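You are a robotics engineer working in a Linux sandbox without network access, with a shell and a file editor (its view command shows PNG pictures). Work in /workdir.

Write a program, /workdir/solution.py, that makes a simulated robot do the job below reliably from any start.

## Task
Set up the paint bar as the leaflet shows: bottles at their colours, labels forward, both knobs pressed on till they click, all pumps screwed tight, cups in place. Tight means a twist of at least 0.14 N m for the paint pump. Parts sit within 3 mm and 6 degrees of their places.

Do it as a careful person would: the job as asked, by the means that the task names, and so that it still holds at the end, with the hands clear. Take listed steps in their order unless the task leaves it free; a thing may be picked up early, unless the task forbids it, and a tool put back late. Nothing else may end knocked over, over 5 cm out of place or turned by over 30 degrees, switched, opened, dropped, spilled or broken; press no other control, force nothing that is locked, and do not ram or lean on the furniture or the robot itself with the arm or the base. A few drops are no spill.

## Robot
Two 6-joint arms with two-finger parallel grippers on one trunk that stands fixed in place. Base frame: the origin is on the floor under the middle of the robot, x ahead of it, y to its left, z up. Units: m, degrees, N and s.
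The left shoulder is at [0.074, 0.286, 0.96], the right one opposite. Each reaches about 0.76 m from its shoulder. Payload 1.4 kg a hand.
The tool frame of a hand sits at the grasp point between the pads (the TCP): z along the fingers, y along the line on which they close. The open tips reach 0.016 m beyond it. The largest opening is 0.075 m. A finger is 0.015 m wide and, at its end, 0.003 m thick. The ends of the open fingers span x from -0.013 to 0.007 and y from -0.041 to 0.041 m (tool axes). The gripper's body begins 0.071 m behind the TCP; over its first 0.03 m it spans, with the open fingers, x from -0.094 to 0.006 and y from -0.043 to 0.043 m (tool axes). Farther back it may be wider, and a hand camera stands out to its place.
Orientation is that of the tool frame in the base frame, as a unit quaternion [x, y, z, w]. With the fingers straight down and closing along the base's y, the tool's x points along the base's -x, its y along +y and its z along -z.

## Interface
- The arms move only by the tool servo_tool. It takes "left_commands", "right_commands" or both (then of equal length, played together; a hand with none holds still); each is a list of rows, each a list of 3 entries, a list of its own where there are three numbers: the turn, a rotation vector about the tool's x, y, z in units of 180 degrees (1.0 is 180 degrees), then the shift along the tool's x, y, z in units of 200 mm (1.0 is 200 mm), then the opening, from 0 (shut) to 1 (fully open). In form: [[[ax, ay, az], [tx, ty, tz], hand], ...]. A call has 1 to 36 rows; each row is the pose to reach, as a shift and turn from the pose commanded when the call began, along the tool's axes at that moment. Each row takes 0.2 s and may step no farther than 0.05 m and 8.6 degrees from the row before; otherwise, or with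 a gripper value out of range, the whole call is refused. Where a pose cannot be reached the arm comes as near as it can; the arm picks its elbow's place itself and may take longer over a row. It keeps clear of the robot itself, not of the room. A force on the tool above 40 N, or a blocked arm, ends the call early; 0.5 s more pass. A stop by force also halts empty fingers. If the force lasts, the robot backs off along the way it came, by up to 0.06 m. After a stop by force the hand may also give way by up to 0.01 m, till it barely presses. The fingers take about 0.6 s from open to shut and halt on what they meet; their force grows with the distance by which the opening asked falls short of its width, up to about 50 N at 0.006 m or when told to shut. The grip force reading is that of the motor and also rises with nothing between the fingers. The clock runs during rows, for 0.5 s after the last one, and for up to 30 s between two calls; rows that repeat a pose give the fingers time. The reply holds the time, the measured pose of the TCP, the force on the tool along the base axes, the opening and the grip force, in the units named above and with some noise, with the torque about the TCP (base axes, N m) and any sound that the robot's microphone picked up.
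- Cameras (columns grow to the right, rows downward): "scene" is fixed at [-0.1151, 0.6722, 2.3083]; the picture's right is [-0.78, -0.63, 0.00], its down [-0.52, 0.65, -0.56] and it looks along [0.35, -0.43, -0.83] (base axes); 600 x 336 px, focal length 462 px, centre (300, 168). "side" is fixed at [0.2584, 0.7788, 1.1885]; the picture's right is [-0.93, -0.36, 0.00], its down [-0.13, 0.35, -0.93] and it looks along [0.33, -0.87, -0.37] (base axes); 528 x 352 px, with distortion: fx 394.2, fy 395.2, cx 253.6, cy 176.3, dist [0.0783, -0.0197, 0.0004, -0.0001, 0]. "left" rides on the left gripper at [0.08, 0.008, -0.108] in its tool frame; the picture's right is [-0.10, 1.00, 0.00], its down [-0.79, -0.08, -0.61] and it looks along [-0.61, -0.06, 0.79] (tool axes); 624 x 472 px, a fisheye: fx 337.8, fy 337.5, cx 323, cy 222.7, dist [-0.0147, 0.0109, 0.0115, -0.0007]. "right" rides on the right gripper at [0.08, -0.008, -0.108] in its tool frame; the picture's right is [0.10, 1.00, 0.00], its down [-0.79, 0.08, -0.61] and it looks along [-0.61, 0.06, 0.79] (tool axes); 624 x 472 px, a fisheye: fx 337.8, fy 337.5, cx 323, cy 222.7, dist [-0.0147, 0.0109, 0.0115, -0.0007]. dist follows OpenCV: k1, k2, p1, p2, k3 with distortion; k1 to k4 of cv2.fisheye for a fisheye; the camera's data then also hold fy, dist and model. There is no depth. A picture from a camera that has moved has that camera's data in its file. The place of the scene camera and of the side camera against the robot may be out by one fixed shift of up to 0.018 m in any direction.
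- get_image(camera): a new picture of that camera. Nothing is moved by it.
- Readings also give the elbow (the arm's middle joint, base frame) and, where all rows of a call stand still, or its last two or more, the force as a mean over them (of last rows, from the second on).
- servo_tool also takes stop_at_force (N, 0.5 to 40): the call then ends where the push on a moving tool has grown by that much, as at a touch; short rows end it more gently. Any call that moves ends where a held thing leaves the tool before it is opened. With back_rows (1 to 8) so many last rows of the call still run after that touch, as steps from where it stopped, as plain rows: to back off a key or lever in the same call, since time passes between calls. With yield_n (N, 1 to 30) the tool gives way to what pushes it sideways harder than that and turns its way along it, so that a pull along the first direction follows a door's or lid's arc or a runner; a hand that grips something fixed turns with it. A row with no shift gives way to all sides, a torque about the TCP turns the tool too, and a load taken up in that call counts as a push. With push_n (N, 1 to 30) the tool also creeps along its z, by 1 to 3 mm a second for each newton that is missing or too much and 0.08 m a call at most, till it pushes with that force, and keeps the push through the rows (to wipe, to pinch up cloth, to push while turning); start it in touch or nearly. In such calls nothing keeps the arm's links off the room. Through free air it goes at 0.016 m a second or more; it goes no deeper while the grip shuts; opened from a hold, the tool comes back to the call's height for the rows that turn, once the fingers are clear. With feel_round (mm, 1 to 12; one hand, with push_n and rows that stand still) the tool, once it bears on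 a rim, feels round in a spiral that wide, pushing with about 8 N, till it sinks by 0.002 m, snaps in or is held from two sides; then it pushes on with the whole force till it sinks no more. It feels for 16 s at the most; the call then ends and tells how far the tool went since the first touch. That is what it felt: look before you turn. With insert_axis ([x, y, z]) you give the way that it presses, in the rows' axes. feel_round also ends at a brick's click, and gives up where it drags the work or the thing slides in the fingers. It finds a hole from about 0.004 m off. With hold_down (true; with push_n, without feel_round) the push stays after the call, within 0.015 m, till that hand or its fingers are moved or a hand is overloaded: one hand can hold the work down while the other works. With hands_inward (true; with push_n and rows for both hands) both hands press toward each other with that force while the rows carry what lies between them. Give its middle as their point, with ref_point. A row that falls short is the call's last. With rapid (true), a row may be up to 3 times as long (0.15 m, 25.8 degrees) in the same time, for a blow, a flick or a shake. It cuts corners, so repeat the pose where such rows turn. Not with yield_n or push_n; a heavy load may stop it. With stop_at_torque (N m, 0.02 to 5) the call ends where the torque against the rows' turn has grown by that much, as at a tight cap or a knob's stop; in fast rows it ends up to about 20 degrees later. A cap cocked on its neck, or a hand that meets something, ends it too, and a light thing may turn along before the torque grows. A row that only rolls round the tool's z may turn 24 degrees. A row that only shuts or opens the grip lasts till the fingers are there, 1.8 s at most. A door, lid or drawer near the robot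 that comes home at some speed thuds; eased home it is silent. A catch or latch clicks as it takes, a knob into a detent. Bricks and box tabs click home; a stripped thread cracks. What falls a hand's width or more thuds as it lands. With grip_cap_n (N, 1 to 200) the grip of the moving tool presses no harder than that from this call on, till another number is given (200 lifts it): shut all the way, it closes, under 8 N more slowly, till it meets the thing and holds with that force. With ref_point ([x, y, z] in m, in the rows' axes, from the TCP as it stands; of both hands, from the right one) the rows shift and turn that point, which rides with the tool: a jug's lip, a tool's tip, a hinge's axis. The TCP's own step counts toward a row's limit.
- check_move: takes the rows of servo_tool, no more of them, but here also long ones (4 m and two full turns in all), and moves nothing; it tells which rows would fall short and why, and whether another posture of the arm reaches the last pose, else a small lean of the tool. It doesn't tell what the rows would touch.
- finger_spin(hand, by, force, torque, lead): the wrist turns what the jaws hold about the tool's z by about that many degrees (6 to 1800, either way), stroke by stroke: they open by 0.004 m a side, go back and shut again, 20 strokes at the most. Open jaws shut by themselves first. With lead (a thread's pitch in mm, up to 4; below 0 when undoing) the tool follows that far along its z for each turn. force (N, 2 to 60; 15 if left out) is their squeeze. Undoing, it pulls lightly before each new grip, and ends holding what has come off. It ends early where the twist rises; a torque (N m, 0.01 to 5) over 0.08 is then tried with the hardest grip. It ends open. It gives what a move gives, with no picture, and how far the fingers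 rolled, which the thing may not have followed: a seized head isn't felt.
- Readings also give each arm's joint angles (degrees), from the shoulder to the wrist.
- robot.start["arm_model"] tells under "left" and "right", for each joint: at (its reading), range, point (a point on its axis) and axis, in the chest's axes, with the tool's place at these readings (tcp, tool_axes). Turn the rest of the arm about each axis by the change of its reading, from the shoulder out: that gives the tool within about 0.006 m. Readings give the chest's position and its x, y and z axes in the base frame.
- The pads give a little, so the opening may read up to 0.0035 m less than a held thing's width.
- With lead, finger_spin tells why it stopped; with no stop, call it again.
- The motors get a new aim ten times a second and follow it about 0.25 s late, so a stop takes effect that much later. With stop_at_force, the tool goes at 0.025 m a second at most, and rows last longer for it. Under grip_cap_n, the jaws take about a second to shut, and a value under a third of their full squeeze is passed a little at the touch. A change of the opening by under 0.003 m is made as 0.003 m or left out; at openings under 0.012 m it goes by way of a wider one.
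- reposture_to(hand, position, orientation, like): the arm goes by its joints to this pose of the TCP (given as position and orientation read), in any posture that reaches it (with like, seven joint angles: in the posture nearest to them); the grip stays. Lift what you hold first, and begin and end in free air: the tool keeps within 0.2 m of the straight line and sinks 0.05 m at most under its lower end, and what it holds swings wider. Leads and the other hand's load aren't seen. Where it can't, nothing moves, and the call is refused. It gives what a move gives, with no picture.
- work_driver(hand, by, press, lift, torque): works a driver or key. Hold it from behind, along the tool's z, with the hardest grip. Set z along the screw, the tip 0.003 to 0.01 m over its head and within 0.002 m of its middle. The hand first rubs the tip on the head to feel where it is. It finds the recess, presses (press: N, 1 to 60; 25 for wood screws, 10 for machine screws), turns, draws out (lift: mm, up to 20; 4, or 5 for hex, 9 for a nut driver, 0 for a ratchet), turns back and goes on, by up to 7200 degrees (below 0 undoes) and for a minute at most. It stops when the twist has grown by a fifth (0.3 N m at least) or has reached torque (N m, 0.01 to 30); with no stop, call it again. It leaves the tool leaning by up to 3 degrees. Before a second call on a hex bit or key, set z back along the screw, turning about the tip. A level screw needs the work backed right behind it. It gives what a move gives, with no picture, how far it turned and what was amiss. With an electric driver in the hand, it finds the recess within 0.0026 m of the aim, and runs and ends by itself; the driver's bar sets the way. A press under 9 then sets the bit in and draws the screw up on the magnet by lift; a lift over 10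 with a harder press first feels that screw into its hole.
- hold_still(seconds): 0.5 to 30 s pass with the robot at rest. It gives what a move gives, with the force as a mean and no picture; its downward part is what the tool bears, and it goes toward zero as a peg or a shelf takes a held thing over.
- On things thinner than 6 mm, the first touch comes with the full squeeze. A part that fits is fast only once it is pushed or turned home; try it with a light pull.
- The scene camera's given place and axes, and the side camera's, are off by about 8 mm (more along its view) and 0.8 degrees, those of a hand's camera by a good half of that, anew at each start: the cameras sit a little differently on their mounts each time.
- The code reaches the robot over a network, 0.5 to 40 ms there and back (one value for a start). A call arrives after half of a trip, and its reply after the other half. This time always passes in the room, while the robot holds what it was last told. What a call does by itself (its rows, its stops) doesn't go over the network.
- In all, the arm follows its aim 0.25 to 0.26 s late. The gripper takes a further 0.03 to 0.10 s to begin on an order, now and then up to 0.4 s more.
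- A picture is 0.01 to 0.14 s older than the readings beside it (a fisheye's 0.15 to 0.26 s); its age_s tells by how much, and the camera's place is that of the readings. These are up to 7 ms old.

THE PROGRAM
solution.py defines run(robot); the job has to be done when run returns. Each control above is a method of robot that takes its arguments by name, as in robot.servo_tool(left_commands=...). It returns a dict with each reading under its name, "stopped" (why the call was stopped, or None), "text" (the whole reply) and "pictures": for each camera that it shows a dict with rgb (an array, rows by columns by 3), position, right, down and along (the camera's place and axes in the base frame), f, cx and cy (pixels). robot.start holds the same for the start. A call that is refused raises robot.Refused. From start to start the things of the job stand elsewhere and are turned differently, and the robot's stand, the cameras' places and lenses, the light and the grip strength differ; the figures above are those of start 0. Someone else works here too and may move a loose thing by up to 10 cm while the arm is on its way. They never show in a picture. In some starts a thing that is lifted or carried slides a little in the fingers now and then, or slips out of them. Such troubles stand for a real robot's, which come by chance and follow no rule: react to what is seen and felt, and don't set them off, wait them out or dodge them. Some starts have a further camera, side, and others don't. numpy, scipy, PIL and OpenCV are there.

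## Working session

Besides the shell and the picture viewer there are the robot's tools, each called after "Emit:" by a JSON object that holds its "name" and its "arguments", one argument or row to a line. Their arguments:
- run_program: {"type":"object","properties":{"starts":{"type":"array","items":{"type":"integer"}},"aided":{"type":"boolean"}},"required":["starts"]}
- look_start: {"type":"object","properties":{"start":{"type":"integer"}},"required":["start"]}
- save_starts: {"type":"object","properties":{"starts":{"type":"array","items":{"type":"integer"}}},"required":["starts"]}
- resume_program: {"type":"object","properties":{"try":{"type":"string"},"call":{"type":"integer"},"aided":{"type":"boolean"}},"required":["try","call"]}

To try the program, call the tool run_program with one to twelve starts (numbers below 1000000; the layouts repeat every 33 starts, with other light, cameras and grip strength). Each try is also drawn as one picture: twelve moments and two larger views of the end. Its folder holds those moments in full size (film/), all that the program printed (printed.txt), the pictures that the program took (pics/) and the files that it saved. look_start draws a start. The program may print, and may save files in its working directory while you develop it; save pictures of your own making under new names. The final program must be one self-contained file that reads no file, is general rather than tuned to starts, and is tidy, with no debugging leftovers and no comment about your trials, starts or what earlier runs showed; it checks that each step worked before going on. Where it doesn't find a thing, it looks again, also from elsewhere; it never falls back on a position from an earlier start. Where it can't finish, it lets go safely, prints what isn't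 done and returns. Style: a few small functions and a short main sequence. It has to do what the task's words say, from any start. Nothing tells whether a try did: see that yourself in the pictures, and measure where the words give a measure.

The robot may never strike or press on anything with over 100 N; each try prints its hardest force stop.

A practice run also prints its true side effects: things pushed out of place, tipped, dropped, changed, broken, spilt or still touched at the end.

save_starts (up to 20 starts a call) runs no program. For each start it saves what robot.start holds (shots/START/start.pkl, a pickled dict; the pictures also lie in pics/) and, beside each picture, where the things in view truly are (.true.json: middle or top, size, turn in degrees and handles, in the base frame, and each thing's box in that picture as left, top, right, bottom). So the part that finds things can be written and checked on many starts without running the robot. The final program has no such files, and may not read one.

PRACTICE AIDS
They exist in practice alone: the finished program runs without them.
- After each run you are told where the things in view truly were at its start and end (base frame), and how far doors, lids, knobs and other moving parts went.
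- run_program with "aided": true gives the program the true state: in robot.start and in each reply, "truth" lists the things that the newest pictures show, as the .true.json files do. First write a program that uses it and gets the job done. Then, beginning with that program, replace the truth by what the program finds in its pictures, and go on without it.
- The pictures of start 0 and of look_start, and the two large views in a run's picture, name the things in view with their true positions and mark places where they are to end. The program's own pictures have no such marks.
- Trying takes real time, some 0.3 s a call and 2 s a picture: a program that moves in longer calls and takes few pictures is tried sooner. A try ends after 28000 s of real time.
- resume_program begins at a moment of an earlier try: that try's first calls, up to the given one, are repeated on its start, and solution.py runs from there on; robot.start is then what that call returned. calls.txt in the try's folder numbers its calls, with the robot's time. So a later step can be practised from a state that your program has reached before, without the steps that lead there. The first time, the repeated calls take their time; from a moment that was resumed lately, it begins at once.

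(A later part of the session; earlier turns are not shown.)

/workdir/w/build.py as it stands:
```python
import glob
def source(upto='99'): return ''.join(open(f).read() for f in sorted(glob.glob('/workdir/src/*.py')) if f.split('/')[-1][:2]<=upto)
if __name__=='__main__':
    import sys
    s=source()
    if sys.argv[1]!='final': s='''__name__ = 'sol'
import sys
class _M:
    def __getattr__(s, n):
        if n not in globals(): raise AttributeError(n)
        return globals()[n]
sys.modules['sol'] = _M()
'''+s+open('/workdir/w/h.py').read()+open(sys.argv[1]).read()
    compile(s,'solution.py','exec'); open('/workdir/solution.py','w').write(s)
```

```bash
cd /workdir && ls src w | head -120 && wc -l src/*.py && python w/build.py w/e3.py && wc -l solution.py
```

```text
src:
00_head.py
10_geometry.py
15_paints.py
20_shapes.py
22_body.py
25_kinds.py
30_views.py
40_belief.py
50_finding.py
55_arm.py
60_world.py
65_grips.py
68_seats.py
70_planning.py
75_looking.py
80_handling.py
90_main.py

w:
__pycache__
a.png
all11.sh
b.png
build.py
c.png
camfit.py
cams0.pkl
cams7.pkl
d.png
d5.pkl
dev.py
dry.py
e0.pkl
e1.py
e13.pkl
e2.pkl
e2.py
e3.py
errfit.py
errfit2.py
f0.pkl
f13.pkl
f2.pkl
gauge.py
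gview.py
h.py
kin.py
lg.sh
meas.py
obs7.pkl
ortho.py
p_body.py
sfm.py
sheet.py
sol.py
stats0.py
sv.py
t1.py
t10.py
t11.py
t12.py
t13.py
t14.py
t15.py
t16.py
t17.py
t18.py
t19.py
t2.py
t20.py
t21.py
t22.py
t23.py
t24.py
t25.py
t26.py
t27.py
t3.py
t30.py
t31.py
t32.py
t33.py
t34.py
t4.py
t40.py
t41.py
t42.py
t43.py
t5.py
t6.py
t7.py
t8.py
t9.py
truth.py
up.py
vis.py
   12 src/00_head.py
  155 src/10_geometry.py
   39 src/15_paints.py
  163 src/20_shapes.py
   82 src/22_body.py
   31 src/25_kinds.py
  135 src/30_views.py
  111 src/40_belief.py
   88 src/50_finding.py
  155 src/55_arm.py
  239 src/60_world.py
   50 src/65_grips.py
   16 src/68_seats.py
  212 src/70_planning.py
   81 src/75_looking.py
  334 src/80_handling.py
   79 src/90_main.py
 1982 total
2080 solution.py
```

```bash
cd /workdir && cat src/90_main.py && cat src/80_handling.py
```

```text
# ---------------------------------------------------------------- when something has gone wrong

def draw_clear(world, arm):
    """Raises the load straight up till it is free of the other things."""
    thing = arm.load
    raised = shifted(thing.pose, np.outer(np.arange(0, 0.13, 0.01), UP))
    free = clearance(world.solids(thing, *world.arms), apply(raised, thing.shape.skin)).min(1) > 0.005
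    arm.glide(raised[free.argmax()] @ inv(thing.local), 0.01)


def lay_aside(world, arm):
    """Frees a hand: what it holds goes to the handiest free place."""
    thing = arm.load
    world.look(arm, thing)
    if arm.width < arm.held_width - 0.003 or arm.width < 0.002:
        thing.lost = True
        return let_go(arm, WIDEST / 2)
    draw_clear(world, arm)
    grip = np.array([(inv(thing.local), arm.width, min(arm.width + 0.016, WIDEST), 0, False)], GRIP)
    places = free_places(world, thing, count=400)
    costs = rate(world, arm, thing, places, grip, 0.03)[:, 0]
    if not np.isfinite(costs).any():
        raise Trouble(f"there is no room for the {thing.name}")
    set_down(world, arm, places[costs.argmin()], grip["opening"][0])
    thing.orient()


def free_hands(world):
    for arm in sorted(world.arms, key=lambda arm: bool(arm.load)):
        if arm.load:
            lay_aside(world, arm)
        park(world, arm)


def persist(world, step, *arguments):
    """Does a step. After a setback it frees the hands, looks the table over and tries again. Tells whether it was done."""
    for world.setbacks in range(7):
        try:
            if world.setbacks:
                free_hands(world)
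                survey(world)
            step(world, *arguments)
            return True
        except Trouble as trouble:
            print("Setback:", trouble)
    return False


# ---------------------------------------------------------------- the job

def occupant(world, seat):
    """The thing that sits in the seat, if any."""
    return next((thing for thing in world.named(seat.name)
                 if thing.parent is world.base and norm((thing.local - seat.poses[0])[:2, 3]) < 0.02), None)


def is_done(world, seat):
    thing = occupant(world, seat)
    return bool(thing) and (thing.fast or seat.name not in FASTEN)


def install(world, seat):
    if not any(thing.parent is world.base for thing in world.things):
        place_base(world)
    if not occupant(world, seat):
        insert(world, fetch(world, handiest(world, seat.name), seat), seat)
    if not is_done(world, seat):
        FASTEN[seat.name](world, occupant(world, seat))


def run(robot):
    world = World(robot)
    if persist(world, survey):
        for seat in SEATS:
            if not persist(world, install, seat):
                break
    persist(world, free_hands)
    undone = [seat.name for seat in SEATS if not is_done(world, seat)]
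    print("Not done: " + ", ".join(undone) if undone else "The paint bar is set up.")
# ---------------------------------------------------------------- taking and putting

SQUEEZE = {"cup": 5, "pump": 30}


def reach_for(world, plan, thing):
    """Brings the open fingers round the thing, guided by the hand's camera."""
    arm, planned = plan.arm, thing.pose
    park(world, world.other(arm))
    arm.grip(plan.grip["opening"])
    travel(world, arm, arm.joints.solve(planned @ plan.grip["pose"] @ BACK_OFF))
    for back_off in (0.02, 0.0):
        world.look(arm, thing)
        if thing.missed or norm(gap(planned, thing.pose)[3:]) > 0.015:
            raise Trouble(f"the {thing.name} is not where it was")
        arm.settle(thing.pose @ plan.grip["pose"] @ at(z=-back_off), 0.0015, 2)


def shut(plan, thing, force):
    plan.arm.grip(0, force)
    if not -0.005 < plan.arm.width - plan.grip["width"] < 0.004:
        let_go(plan.arm, plan.grip["opening"])
        raise Trouble(f"the fingers missed the {thing.name}")


def close_on(plan, thing):
    """Shuts the fingers; the thing then rides on the hand."""
    arm = plan.arm
    shut(plan, thing, SQUEEZE.get(thing.name, 200))
    off_centre = (inv(arm.pose) @ thing.pose @ plan.grip["pose"])[1, 3]
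    thing.put(arm.joints, shifted(thing.pose, -off_centre * arm.pose[:3, 1]), thing.play(2) + spread(1, 1))
    arm.load, arm.held_width = thing, arm.width


def let_go(arm, opening):
    thing, arm.load = arm.load, None
    if thing:
        thing.put(None, thing.pose, thing.play(2))
    arm.grip(opening)
    arm.glide(arm.pose @ BACK_OFF)


def take(world, plan, thing):
    reach_for(world, plan, thing)
    lift = pick_lift(thing)
    close_on(plan, thing)
    plan.arm.glide(shifted(plan.arm.pose, UP * lift))
    world.look(plan.arm, thing)


def set_down(world, arm, place, opening):
    thing = arm.load
    travel(world, arm, arm.joints.solve(shifted(place, UP * 0.03) @ inv(thing.local)))
    world.look(arm, thing)
    arm.glide(shifted(place, UP * 0.005) @ inv(thing.local))
    arm.glide(place @ inv(thing.local), 0.006, -UP * (thing.kind.weight + 0.5))
    let_go(arm, opening)
    world.look(arm, thing)


def handiest(world, name):
    """The loose thing of this kind that is easiest to take."""
    loose = [thing for thing in world.named(name) if not thing.parent]
    if not loose:
        raise Trouble(f"no {name} is to be seen")
    return min(loose, key=lambda thing: min(taking_costs(world, arm, thing, GRIPS[name]).min() for arm in world.arms))


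def fetch(world, thing, seat):
    """Takes the thing with a grip that can seat it, laying it down on the way if need be. Gives the plan."""
    for _ in range(4):
        if len(thing.doubtful_faces) or thing.name in ("knob", "pump"):
            examine(world, thing)
        plan, final = plan_move(world, thing, world.base.pose @ seat.poses, seat.depth + HOVER)
        if not plan.arm:
            raise Trouble(f"there is no way to take the {thing.name}")
        place = inv(world.base.pose) @ plan.place
        take(world, plan, thing)
        if final:
            return plan._replace(place=place)
        set_down(world, plan.arm, plan.place, plan.grip["opening"])
    raise Trouble(f"there is no way to seat the {thing.name}")


# ---------------------------------------------------------------- seating

HOVER = 0.012


def over(world, arm, place, height, beside=(0, 0)):
    """The tool's pose that holds the load this high over its place on the base."""
    return world.base.pose @ shifted(place, (*beside, height)) @ inv(arm.load.local)


def height_over(world, thing, place):
    """How far the thing is over its place, where it is farthest."""
    return (apply(inv(world.base.pose) @ thing.pose, thing.shape.skin) - apply(place, thing.shape.skin))[:, 2].max()


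def sits(world, thing, place):
    beside = norm((inv(world.base.pose) @ thing.pose - place)[:2, 3])
    return not thing.missed and beside < 0.007 and abs(height_over(world, thing, place) + 0.003) < 0.0072


def line_up(world, arm, place, height):
    """Holds the load this high over its place, as both cameras see it."""
    thing, seen = arm.load, []
    world.belief.loosen(thing, thing.play(1.5))
    world.belief.loosen(world.base, world.base.play(0.7))
    for _ in range(3):
        arm.settle(over(world, arm, place, height), 0.002, 2)
        for eye in (arm, world.other(arm)):
            seen += world.look(eye, world.base, thing)
        if thing not in seen or not any(world.base in (each, each.parent) for each in seen):
            raise Trouble(f"the {thing.name} is not to be seen over its seat")
        step = gap(arm.pose, over(world, arm, place, height))
        if norm(step[3:]) + 0.1 * norm(step[:3]) < 0.004:
            break
    if thing.name in FACES and thing.signs.max() > thing.signs[0] + 0.5:
        raise Trouble(f"the {thing.name} is the wrong way round")


def sunk(world, arm, spot, rim):
    """How far a spot of the tool is under a height of the base."""
    return rim - apply(inv(world.base.pose) @ arm.pose, spot)[2]


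def hook_in(world, arm, place, seat):
    """Tips the load so that one corner dips into the seat, and draws it into the seat's corner, twisting a little."""
    corner, way = place[:3, 3] + seat.foot, np.sign(seat.foot[:2])
    spot, push = apply(arm.load.local @ inv(place), corner), world.base.pose[:3, :3] @ (*way * seat.draw, -1)

    def tipped(twist):
        turn = Rotation.from_rotvec([-0.002 / seat.foot[1], 0.002 / seat.foot[0], twist * 0.0008 / seat.foot[0]])
        return at(*corner) @ pose(turn.as_matrix()) @ at(*-corner) @ place

    arm.settle(over(world, arm, tipped(0), seat.rim + 0.003, -0.0025 * way), 0.0012, 3, spot)
    arm.glide(over(world, arm, tipped(0), seat.rim - 0.005, -0.0025 * way), 0.004, -UP, spot)
    for twist in (0, 1, -1, 2, -2):
        arm.glide(over(world, arm, tipped(twist), max(seat.rim - 0.007, 0)), 0.004, push, spot)
        note('hook', twist, 1e3 * (apply(inv(world.base.pose) @ arm.pose, spot) - corner))
        if sunk(world, arm, spot, corner[2] + seat.rim) > min(0.0065, seat.rim / 2):
            arm.glide(over(world, arm, place, 0), 0.004, push - UP * arm.load.kind.weight, spot)
            return True
    return False


# Where to try beside the spot at which a seat is seen.
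PECKS = [(0, 0)] + [radius * np.array([np.cos(angle), np.sin(angle)]) for radius in (0.0015, 0.003) for angle in rad([0, 180, 90, 270]) + 300 * radius]


def peck_in(world, arm, place, seat):
    """Dips the load's foot into its seat; where it lands on the rim, it tries beside."""
    spot = apply(arm.load.local, seat.foot)
    for beside in PECKS:
        arm.settle(over(world, arm, place, seat.rim + 0.003, beside), 0.0007, 4, spot)
        arm.glide(over(world, arm, place, seat.rim - 0.007, beside), 0.004, -0.5 * UP, spot)
        depth = sunk(world, arm, spot, apply(place, seat.foot)[2] + seat.rim)
        note('peck', 1e3 * np.array(beside), 'sunk %.1f' % (1e3 * depth))
        if depth > 0.004:
            return True
        arm.glide(over(world, arm, place, seat.rim + 0.004, beside))
    return False


def lower_in(world, arm, place, seat):
    """Lowers the load into its seat. Tells whether it is seen to sit there."""
    thing = arm.load
    line_up(world, arm, place, seat.depth + 0.006)
    if seat.rim < seat.depth:
        arm.glide(over(world, arm, place, seat.rim + 0.008), 0.01)
        line_up(world, arm, place, seat.rim + 0.008)
    if not (hook_in if seat.draw else peck_in)(world, arm, place, seat):
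        return False
    arm.glide(over(world, arm, place, 0), 0.006, -UP * (thing.kind.weight + 1))
    for eye in (arm, world.other(arm)):
        world.look(eye, world.base, thing)
    note('sits', '%.1f' % (1e3 * height_over(world, thing, place)), true_of(world, thing))
    return sits(world, thing, place)


def insert(world, plan, seat):
    """Brings the load over its seat and puts it in, under the other hand's eye."""
    arm, place, thing = plan.arm, plan.place, plan.arm.load
    travel(world, arm, arm.joints.solve(over(world, arm, place, seat.depth + HOVER)))
    low, points = over(world, arm, place, 0), apply(thing.pose, thing.shape.skin)
    watcher = watch(world, arm, points[points[:, 2] < points[:, 2].min() + 0.055], np.array([low, low @ BACK_OFF]))
    for _ in range(3):
        if lower_in(world, arm, place, seat):
            let_go(arm, plan.grip["opening"])
            world.look(watcher, world.base, thing)
            note('sits', '%.1f' % (1e3 * height_over(world, thing, place)))
            if not sits(world, thing, place):
                break
            return thing.put(world.base, world.base.pose @ place, spread((0.3, 0.3, 1), 0.6))
        arm.glide(over(world, arm, place, seat.depth + 0.006))
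    raise Trouble(f"the {thing.name} does not sit in its seat")


# ---------------------------------------------------------------- making fast

TIGHT = 0.22
PITCH = 0.003


def press_on(world, knob):
    """Presses on the knob with the shut fingers, harder and harder, till it clicks."""
    grips = WORKING_GRIPS["knob"]
    rated = [(arm, taking_costs(world, arm, knob, grips)) for arm in world.arms]
    plan = min((Plan(costs.min(), arm, grips[costs.argmin()], None) for arm, costs in rated), key=lambda plan: plan.cost)
    if plan.cost == np.inf:
        raise Trouble("there is no way to press the knob")
    arm, tip = plan.arm, np.array([0, 0, 0.016])
    reach_for(world, plan, knob)
    arm.heard.clear()
    arm.glide(shifted(arm.pose, -0.005 * UP), 0.004, -2 * UP, tip)
    touch = arm.pose
    for force in (8, 14, 20, 25, 30, 34, 37):
        arm.glide(pose(touch[:3, :3], arm.pose[:3, 3]), 0.008, -force * UP, tip)
        note('press', force, 1e3 * (arm.pose - touch)[:3, 3], arm.force, arm.heard[-1])
        knob.fast = any("snap" in sound or "click" in sound for sound in arm.heard)
        if knob.fast or norm(gap(touch, arm.pose)[3:]) > 0.02:
            break
    arm.glide(touch, 0.02, 0 * UP)
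    arm.glide(arm.pose @ BACK_OFF)
    if not knob.fast:
        raise Trouble("the knob does not click")


def turn_once(world, pump):
    """Turns the pump's collar for one stroke, or till it is tight. The grip is so light that it slips before the thread is harmed."""
    plan = plan_stroke(world, pump, WORKING_GRIPS["pump"], pump.pose @ at(yaw=-rad(np.arange(0, 241, 10))), 0.045)
    if not plan.arm:
        raise Trouble("there is no way to turn the pump")
    arm, hard = plan.arm, 0
    reach_for(world, plan, pump)
    shut(plan, pump, 18)
    tool, axis = arm.pose, at(*pump.pose[:3, 3])
    note('stroke', arm.side, len(plan.place), 'w %.1f' % (1e3 * arm.width), arm.reply[arm.side + '_grasp_force'], true_of(world, pump))
    for angles in np.array_split(rad(np.arange(5, 10 * len(plan.place) - 9, 5)), (len(plan.place) + 1) // 3):
        screw = at(z=-PITCH * angles / (2 * np.pi), yaw=-angles)
        arm.follow(arm.joints.solve(axis @ screw @ inv(axis) @ tool), 0.02, -2 * UP)
        twists = [arm.twist(axis[:3, 3])]
        while len(twists) < 3 and twists[0] > TIGHT - 0.08:
            arm.pause()
            twists.append(arm.twist(axis[:3, 3]))
        note('turned %.0f' % deg(angles[-1]), 'twist', np.round(twists, 2).tolist(), arm.force, arm.heard[-1])
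        hard = hard + 1 if np.mean(twists) > TIGHT else 0
        if not hard:
            step = angles[-1] - angles[0] + rad(5)
            pump.local = pump.local @ at(z=-PITCH * step / (2 * np.pi), yaw=-step)
        if hard == 2 or hard and np.mean(twists) > TIGHT + 0.06:
            pump.fast = True
            break
    arm.glide(arm.pose, 0.02, 0 * UP)
    let_go(arm, plan.grip["opening"])


def screw_on(world, pump):
    for _ in range(14):
        pump.orient()
        pump.signs *= 0.5 / max(pump.signs.max(), 0.5)
        turn_once(world, pump)
        if pump.fast:
            return
    raise Trouble("the pump does not get tight")


FASTEN = {"knob": press_on, "pump": screw_on}


# ---------------------------------------------------------------- the base

CARRY = 0.028


def base_goal(world):
    """Near the robot, midway between the trays, with its front towards the robot."""
    trays = [tray.pose[1, 3] for tray in world.named("left tray", "right tray")]
    return at(max(world.edge + 0.085, 0.40), np.mean(trays) if len(trays) == 2 else world.base.pose[1, 3], TABLE, -np.pi / 2)


def base_way(start, goal, turn):
    """The poses of the base as it is drawn to the goal's place and then turned by this angle, just off the table."""
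    shift = (goal - start)[:3, 3] * (1, 1, 0)
    drawn = shifted(start, np.linspace(0 * shift, shift, int(100 * norm(shift)) + 2) + UP * CARRY)
    return np.r_[drawn, drawn[-1] @ at(yaw=np.linspace(0, turn, int(12 * abs(turn)) + 2)[1:])]


def clear_site(world):
    """Lays aside the parts that are where the base is to stand."""
    site = [(BASE, base_goal(world))]
    for thing in world.named(*PARTS):
        if not thing.parent and clearance(site, apply(thing.pose, thing.shape.skin)).min() < 0.012:
            plan = min(plans(world, thing, free_places(world, thing, site), 0.03, False), key=lambda plan: plan.cost, default=NO_PLAN)
            if not plan.arm:
                raise Trouble(f"there is no room for the {thing.name}")
            take(world, plan, thing)
            set_down(world, plan.arm, plan.place, plan.grip["opening"])


def carry_base(world, plan):
    arm, base = plan.arm, world.base
    reach_for(world, plan, base)
    close_on(plan, base)
    tools = plan.place @ inv(base.local)
    try:
        arm.settle(tools[0], 0.003, 2)
        arm.follow(arm.joints.solve(tools), 0.02)
    finally:
        down = shifted(arm.pose, UP * (tools[0, 2, 3] - CARRY - arm.pose[2, 3]))
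        arm.glide(down, 0.008)
        arm.glide(down, 0.008, -UP * base.kind.weight)
        let_go(arm, plan.grip["opening"])
        base.put(None, at(*base.pose[:2, 3], TABLE, heading(base.pose)), base.play(4))
    world.look(arm, base)


def place_base(world):
    """Sets the empty base where both arms can work on it."""
    base = world.base
    for _ in range(8):
        goal = base_goal(world)
        turn = wrap(heading(goal) - heading(base.pose))
        if norm((goal - base.pose)[:2, 3]) < 0.02 and abs(turn) < rad(7):
            return
        clear_site(world)
        ways = [base_way(base.pose, goal, each) for each in (turn, turn - np.sign(turn) * 2 * np.pi)]
        plan = min((plan_stroke(world, base, GRIPS["base"], way, CARRY) for way in ways), key=lambda plan: plan.cost)
        if not plan.arm:
            raise Trouble("the base is out of reach")
        carry_base(world, plan)
```

```bash
cd /workdir && cat src/00_head.py src/10_geometry.py src/15_paints.py src/20_shapes.py
```

```text
"""Sets up the paint bar in the leaflet's order: bottles, neck plate, knobs, pumps, cup rail, cups."""
from collections import namedtuple
from functools import cached_property

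import cv2
import numpy as np
from scipy.sparse.csgraph import dijkstra
from scipy.spatial.distance import cdist
from scipy.spatial.transform import Rotation

cv2.setNumThreads(1)

# ---------------------------------------------------------------- poses

UP = np.array([0.0, 0.0, 1.0])
rad, deg, norm = np.radians, np.degrees, np.linalg.norm


def unit(v):
    return v / np.maximum(norm(v, axis=-1, keepdims=True), 1e-12)


def wrap(angle, period=2 * np.pi):
    return (angle + period / 2) % period - period / 2


def rot(axis, angle):
    """Rotation matrices about the x (0), y (1) or z (2) axis."""
    angle = np.asarray(angle, float)
    i, j = (axis + 1) % 3, (axis + 2) % 3
    R = np.zeros(angle.shape + (3, 3))
    R[..., axis, axis] = 1
    R[..., i, i] = R[..., j, j] = np.cos(angle)
    R[..., j, i] = np.sin(angle)
    R[..., i, j] = -np.sin(angle)
    return R


def pose(R=np.eye(3), p=(0, 0, 0)):
    R, p = np.asarray(R, float), np.asarray(p, float)
    T = np.zeros(np.broadcast_shapes(R.shape[:-2], p.shape[:-1]) + (4, 4))
    T[..., :3, :3], T[..., :3, 3], T[..., 3, 3] = R, p, 1
    return T


def at(x=0.0, y=0.0, z=0.0, yaw=0.0):
    return pose(rot(2, yaw), np.stack(np.broadcast_arrays(x, y, z), -1))


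def inv(T):
    R = np.swapaxes(T[..., :3, :3], -1, -2)
    return pose(R, -(R @ T[..., :3, 3:])[..., 0])


def apply(T, points):
    """Points (n, 3) under one pose or many: (..., n, 3)."""
    points = np.asarray(points, float)
    shift = T[..., :3, 3] if points.ndim == 1 else T[..., None, :3, 3]
    return points @ np.swapaxes(T[..., :3, :3], -1, -2) + shift


def shifted(T, by):
    return pose(T[..., :3, :3], T[..., :3, 3] + by)


def rotvec(R):
    return Rotation.from_matrix(R[..., :3, :3]).as_rotvec()


def nudged(T, step):
    """T turned about its own origin by step[:3] and shifted by step[3:], both in outer axes."""
    return pose(Rotation.from_rotvec(step[..., :3]).as_matrix() @ T[..., :3, :3], T[..., :3, 3] + step[..., 3:])


def gap(A, B):
    """The step that nudges A into B."""
    return np.concatenate([rotvec(B[..., :3, :3] @ np.swapaxes(A[..., :3, :3], -1, -2)), (B - A)[..., :3, 3]], -1)


def between(A, B, shares):
    return nudged(A, np.outer(shares, gap(A, B)))


def heading(T):
    return np.arctan2(T[..., 1, 0], T[..., 0, 0])


def lean(T):
    return np.arccos(np.clip(T[..., 2, 2], -1, 1))


def grid(*axes):
    return [a.ravel() for a in np.meshgrid(*axes, indexing="ij")]


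# ---------------------------------------------------------------- the arms' kinematics

SIDES = {"left": 1, "right": -1}
UPPER_ARM, FOREARM, ELBOW_BEND, WRIST = 0.264, 0.2522, rad(13.76), 0.0738
TCP_FROM_WRIST = np.array([0.044, 0.0, 0.1664])
JOINT_MIN = rad([-125, -60, 24, -88, -88, -118])
JOINT_MAX = rad([125, 118, 160, 88, 88, 118])


def shoulder(side):
    return np.array([0.06, 0.3 * SIDES[side], 0.96])


def chain(side, q):
    """The six joints' axes, a point on each, and the tool's pose."""
    q1, q2, q3, q4, q5, q6 = np.moveaxis(np.asarray(q, float), -1, 0)
    turret = rot(2, q1)
    wrist = turret @ rot(1, q2 + q3 + q4)
    tool = wrist @ rot(0, q5) @ rot(2, q6)
    p2 = shoulder(side) + 0.02 * turret[..., 0]
    p3 = p2 + UPPER_ARM * (turret @ rot(1, q2))[..., 2]
    p4 = p3 + FOREARM * (turret @ rot(1, q2 + q3 - ELBOW_BEND))[..., 2]
    p5 = p4 + WRIST * wrist[..., 2]
    across = turret[..., 1]
    axes = np.stack([turret[..., 2], across, across, across, wrist[..., 0], tool[..., 2]], -2)
    points = np.stack([shoulder(side) + 0 * p2, p2, p3, p4, p5, p5], -2)
    return axes, points, pose(tool, p5 + tool @ TCP_FROM_WRIST)


def forward(side, q):
    return chain(side, q)[2]


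def inverse(side, T):
    """Joint angles, elbow up; out of reach shows as an elbow below its range."""
    centre = T[..., :3, 3] - T[..., :3, :3] @ TCP_FROM_WRIST - shoulder(side)
    q1 = np.arctan2(centre[..., 1], centre[..., 0])
    M = rot(2, -q1) @ T[..., :3, :3]
    pitch = (np.arctan2(M[..., 0, 2], M[..., 2, 2]) + 0.3) % (2 * np.pi) - 0.3
    out = norm(centre[..., :2], axis=-1) - 0.02 - WRIST * np.sin(pitch)
    high = centre[..., 2] - WRIST * np.cos(pitch)
    cosine = (out ** 2 + high ** 2 - UPPER_ARM ** 2 - FOREARM ** 2) / (2 * UPPER_ARM * FOREARM)
    bend = np.where(cosine < 1, np.arccos(np.clip(cosine, -1, 1)), -np.sqrt(2 * abs(cosine - 1)))
    q2 = np.arctan2(out, high) - np.arctan2(FOREARM * np.sin(bend), UPPER_ARM + FOREARM * np.cos(bend))
    q3 = bend + ELBOW_BEND
    q5 = -np.arcsin(np.clip(M[..., 1, 2], -1, 1))
    return np.stack([q1, q2, q3, pitch - q2 - q3, q5, np.arctan2(M[..., 1, 0], M[..., 1, 1])], -1)


def joint_room(q):
    return np.minimum(q - JOINT_MIN, JOINT_MAX - q).min(-1)


def jacobian(side, q, point):
    """How a frame at this point of the hand is nudged by each joint: (6, 6)."""
    axes, points, _ = chain(side, q)
    return np.concatenate([axes, np.cross(axes, point - points)], 1).T


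def weight_torques(side, q):
    """About what each joint has to hold of the arm's own weight."""
    axes, points, tool = chain(side, q)
    centres = np.r_[(points[1:5] + points[2:]) / 2, [apply(tool, (-0.04, 0, -0.1))]]
    moments = np.cross(centres[:, None] - points, -9.8 * UP) * np.array([1.4, 1.0, 0.45, 0.35, 0.75])[:, None, None]
    return np.tril((moments * axes).sum(-1), 1).sum(0)


def tool_pose(p, azimuth, tilt=0.0, roll=0.0):
    """Fingers down, then tilted to point towards the azimuth, then rolled."""
    return pose(rot(2, azimuth) @ rot(1, np.pi - np.asarray(tilt)) @ rot(2, roll), p)


# ---------------------------------------------------------------- colours

# Mean and spread of each paint against the table top: red over green, blue over green, brightness (as logs).
PAINTS = {
    "table": ((0.0, 0.0, -0.1), (0.03, 0.03, 0.22)),
    "tray": ((0.31, -0.22, -0.55), (0.045, 0.05, 0.22)),
    "wood": ((0.31, -0.33, -0.3), (0.05, 0.07, 0.32)),
    "slate": ((0.06, 0.055, -0.55), (0.035, 0.035, 0.33)),
    "cup": ((0.11, -0.02, -0.25), (0.05, 0.04, 0.25)),
    "teal": ((-0.55, 0.0, -0.6), (0.2, 0.07, 0.3)),
    "black": ((0.07, 0.03, -1.1), (0.05, 0.05, 0.35)),
    "white": ((0.1, 0.0, 0.17), (0.035, 0.035, 0.27)),
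    "yellow": ((0.25, -1.4, -0.4), (0.08, 0.3, 0.35)),
    "red": ((1.05, -0.1, -0.75), (0.22, 0.1, 0.3)),
    "blue": ((-0.3, 0.66, -0.65), (0.15, 0.15, 0.3)),
    "steel": ((0.18, -0.11, -0.42), (0.09, 0.12, 0.3)),
}
PAINT = {name: k for k, name in enumerate(PAINTS)}
PAINT_MEAN, PAINT_SPREAD = np.array(list(PAINTS.values()), np.float32).swapaxes(0, 1)


def tint(rgb, table):
    c = np.log((rgb / table + 0.1) / 1.1)
    return np.stack([c[..., 0] - c[..., 1], c[..., 2] - c[..., 1], c.mean(-1)], -1)


def strangeness(tints, paint):
    return (((tints - PAINT_MEAN[paint]) / PAINT_SPREAD[paint]) ** 2).sum(-1)


def table_colour(rgb):
    """The table top's colour, told from the rest by its hue against the grey of the hand."""
    pixels = rgb.reshape(-1, 3)[::7] + 1.0
    logs = np.log(pixels / (rgb[395:465, 260:360].mean((0, 1)) + 1))
    hues = logs[:, ::2] - logs[:, 1:2]
    match = (abs(hues - (-0.11, -0.03)) < (0.06, 0.08)).all(1) & (pixels[:, 1] > 70)
    return np.median(pixels[match] if match.any() else pixels, 0)


# ---------------------------------------------------------------- shapes of the things

class Prism:
    """An upright prism over a rounded rectangle, sized in millimetres. With no height it is a
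    mark on a face: a patch of paint or, with no paint, the rim of a hollow."""

    def __init__(self, paint, length, width, z0, z1, x=0.0, y=0.0, corner=0.0, flare=0.0, crisp=False):
        self.paint, self.crisp = paint, crisp
        self.middle, self.half = np.array([x, y]) / 1e3, np.array([length, width]) / 2e3
        self.z0, self.z1, self.corner, self.flare = z0 / 1e3, z1 / 1e3, corner / 1e3, flare / 2e3
        self.round = self.corner >= self.half.min()
        self.rim, self.normals = self.outline()

    def support(self, normals):
        return self.middle + np.sign(normals) * (self.half - self.corner) + self.corner * normals

    def outline(self):
        if self.round:
            angles = np.linspace(0, 2 * np.pi, int(12 + 900 * self.corner), endpoint=False)
            normals = np.stack([np.cos(angles), np.sin(angles)], 1)
            return self.middle + self.corner * normals, normals
        points, normals = [], []
        for normal in np.array([[1.0, 0], [0, 1], [-1, 0], [0, -1]]):
            along = normal[::-1] * (self.half - self.corner)
            count = int(1 + 25 * np.sqrt(2 * norm(along)))
            points += [self.middle + normal * self.half + s * along for s in (np.arange(count) + 0.5) * 2 / count - 1]
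            normals += [normal] * count
        return np.array(points), np.array(normals)

    def ring(self, z, grow=0.0):
        spread = grow + self.flare * (z - self.z0) / max(self.z1 - self.z0, 1e-9)
        return np.c_[self.rim + spread * self.normals, np.full(len(self.rim), z)]

    def limbs(self, eye):
        """The two upright outlines as seen from the eye: points, tangents, outward normals."""
        slope = self.flare / (self.z1 - self.z0)
        shares = (np.arange(count := int(2 + 130 * (self.z1 - self.z0))) + 0.5) / count
        for turn in (1, -1):
            foot = self.middle
            for _ in range(3):
                sight = eye[:2] - foot
                tilt = np.clip(slope * (eye[2] - self.z0) / max(norm(sight), 1e-6), -1, 1)
                normal = rot(2, turn * np.arccos(tilt))[:2, :2] @ unit(sight)
                foot = self.support(normal)
            up = np.r_[self.flare * normal, self.z1 - self.z0]
            if abs(tilt) < 0.9:
                yield np.r_[foot, self.z0] + np.outer(shares, up), unit(up), np.r_[normal, 0]

    def edges(self, eye):
        """What the eye sees of it: (points, tangents, outward directions, paint inside or None)."""
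        out = np.c_[self.normals, 0 * self.normals[:, 0]]
        along = np.cross(UP, out)
        if self.z0 == self.z1:
            if eye[2] > self.z1:
                yield self.ring(self.z1), along, out if self.paint else -out, self.paint
            return
        for z, way in ((self.z1, UP), (self.z0, -UP)):
            points = self.ring(z)
            wall = ((eye - points) * (out - UP * self.flare / (self.z1 - self.z0))).sum(1) > 0
            if (eye - points[0]) @ way <= 0:
                yield points[wall], along[wall], way, self.paint
                continue
            yield points[~wall], along[~wall], out[~wall], self.paint
            if self.crisp and z == self.z1:
                wall &= (unit(eye - points) * out).sum(1) * (self.z1 - self.z0) > 0.007 * norm(eye - points, axis=1)
                yield points[wall], along[wall], out[wall], None
        for limb in self.limbs(eye):
            yield *limb, self.paint

    def distance(self, points):
        flare = self.flare * np.clip((points[..., 2] - self.z0) / (self.z1 - self.z0), 0, 1)
        d = abs(points[..., :2] - self.middle) - (self.half - self.corner)
        side = norm(np.maximum(d, 0), axis=-1) + np.minimum(d.max(-1), 0) - self.corner - flare
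        end = np.maximum(self.z0 - points[..., 2], points[..., 2] - self.z1)
        return np.hypot(np.maximum(side, 0), np.maximum(end, 0)) + np.minimum(np.maximum(side, end), 0)

    def hides(self, eye, points):
        """Which of the points lie behind it, seen from the eye."""
        ray = points - eye + 1e-9
        half = self.half - 0.0005 - (0 if self.round else 0.3 * self.corner)
        low, high = np.r_[self.middle - half, self.z0 + 0.0005], np.r_[self.middle + half, self.z1 - 0.0005]
        a, b = (low - eye) / ray, (high - eye) / ray
        enter, leave = np.minimum(a, b).max(1), np.maximum(a, b).min(1)
        if self.round:
            square = (ray[:, :2] ** 2).sum(1)
            nearest = ray[:, :2] @ (self.middle - eye[:2]) / square
            miss = norm(eye[:2] + nearest[:, None] * ray[:, :2] - self.middle, axis=1)
            chord = np.sqrt(np.maximum(half[0] ** 2 - miss ** 2, 0) / square)
            enter, leave = np.maximum(enter, nearest - chord), np.minimum(leave, nearest + chord)
        return np.maximum(enter, 0) < np.minimum(leave, 1)


def rod(paint, width, z0, z1, x=0.0, y=0.0, flare=0.0):
    return Prism(paint, width, width, z0, z1, x, y, width / 2, flare)


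class Shape:
    """Solids and marks make the outline that is sought in pictures; bulges only take up room."""

    def __init__(self, solids, marks=(), bulges=()):
        self.solids, self.marks, self.bulk = solids, marks, (*solids, *bulges)
        self.skin = corners = np.concatenate([s.ring(z)[::2] for s in self.bulk for z in np.linspace(s.z0, s.z1, int(2 + 25 * (s.z1 - s.z0)))])
        self.centre = (corners.min(0) + corners.max(0)) / 2
        self.half = (corners.max(0) - corners.min(0)) / 2

    def edges(self, eye):
        parts = [e for prism in (*self.solids, *self.marks) for e in prism.edges(eye)]
        points, tangents, outwards = (np.concatenate([np.broadcast_to(e[k], e[0].shape) for e in parts]) for k in range(3))
        paints = np.concatenate([np.full(len(e[0]), PAINT.get(e[3], -1)) for e in parts])
        return points, tangents, outwards, paints

    def distance(self, points):
        return np.min([s.distance(points) for s in self.bulk], 0)

    def hides(self, eye, points):
        return np.any([s.hides(eye, points) for s in self.solids], 0)


class Fingers:
    """The outline of the two fingers as the hand's own camera sees it."""

    LINES = (((5.2, 3.5, 14), (5.2, 6.35, -2), (0, 1, 0), 8), ((5.2, 6.7, -8), (5.3, 19.05, -38), (0, 1, 0), 8),
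             ((-4.8, 0, 13), (-11.8, 0, 6), (0, -1, 0), 8), ((-19.7, 0.3, -2), (-40.5, 1.7, -25), (0, -1, 0), 8),
             ((5.2, 0.7, 15.7), (5.2, 2, 15.7), (0.5, 0, 1), 2))

    def __init__(self, width):
        self.width, self.centre, self.half = width, np.zeros(3), np.zeros(3)

    def edges(self, eye):
        rows = [np.array([(a + share * np.subtract(b, a)) / 1e3 + (0, self.width / 2, 0), unit(np.subtract(b, a)), out]) * (1, way, 1)
                for a, b, out, count in self.LINES for share in np.linspace(0.12, 0.88, count) for way in (1, -1)]
        return *np.swapaxes(rows, 0, 1), np.full(len(rows), PAINT["black"])

    def hides(self, eye, points):
        return np.zeros(len(points), bool)


COLOURS = ("white", "yellow", "red", "blue")
STATIONS = (-99, -33, 33, 99)
POSTS = (-143, 143)
BACK_ROW, FRONT_ROW = 31, -27.5

BASE = Shape(
    [Prism("wood", 312, 134, 2, 24, crisp=True)]
    + [rod("steel", width, z0, z1, x, BACK_ROW) for x in POSTS for width, z0, z1 in ((11.6, 24, 117.5), (7.7, 117.5, 151))],
    [Prism(None, 49.4, 49.4, 24, 24, x, BACK_ROW) for x in STATIONS]
    + [Prism(None, 262, 48.6, 24, 24, 0, FRONT_ROW)]
    + [Prism(colour, 40, 10.4, 24, 24, x, -59) for colour, x in zip(COLOURS, STATIONS)])
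BOTTLES = {colour: Shape([Prism(colour, 47.2, 47.2, 0, 106, corner=3), rod(colour, 22, 106, 136)], [rod(None, 18, 136, 136)])
           for colour in COLOURS}
PLATE = Shape([Prism("wood", 306, 42, 0, 8, crisp=True)],
              [rod(None, 28, 8, 8, x) for x in STATIONS] + [rod(None, 8.4, 8, 8, x) for x in POSTS])
RAIL = Shape([Prism("slate", 260, 46, 0, 16, crisp=True)], [rod(None, 34, 16, 16, x) for x in STATIONS])
CUP = Shape([rod("cup", 30, 0, 31.5, flare=8.6)])
KNOB = Shape([rod("teal", 18.4, -14.5, 14.5)])
PUMP = Shape([rod("white", 6, -107.5, -40), rod("white", 12, -33, -9), rod("black", 33, -9, 9),
              rod("black", 9, 9, 24.5), rod("black", 21, 24.5, 35.3)], bulges=[Prism("black", 20, 9, 26, 35, 17.5)])
RACK = Shape([Prism("wood", 292, 40, 97.5, 105, crisp=True)] + [Prism("wood", 8, 40, 0, 97.5, x) for x in (-142, 142)],
             [rod(None, 15.4, 105, 105, x) for x in (-109, -36.3, 36.3, 109)])
TRAY = Shape([Prism("tray", 330, 250, 0, 6, crisp=True), Prism("wood", 8, 250, 6, 16, 163)])
LEAFLET = Shape([Prism("white", 300, 424, -2, 0, 150, crisp=True)])
```

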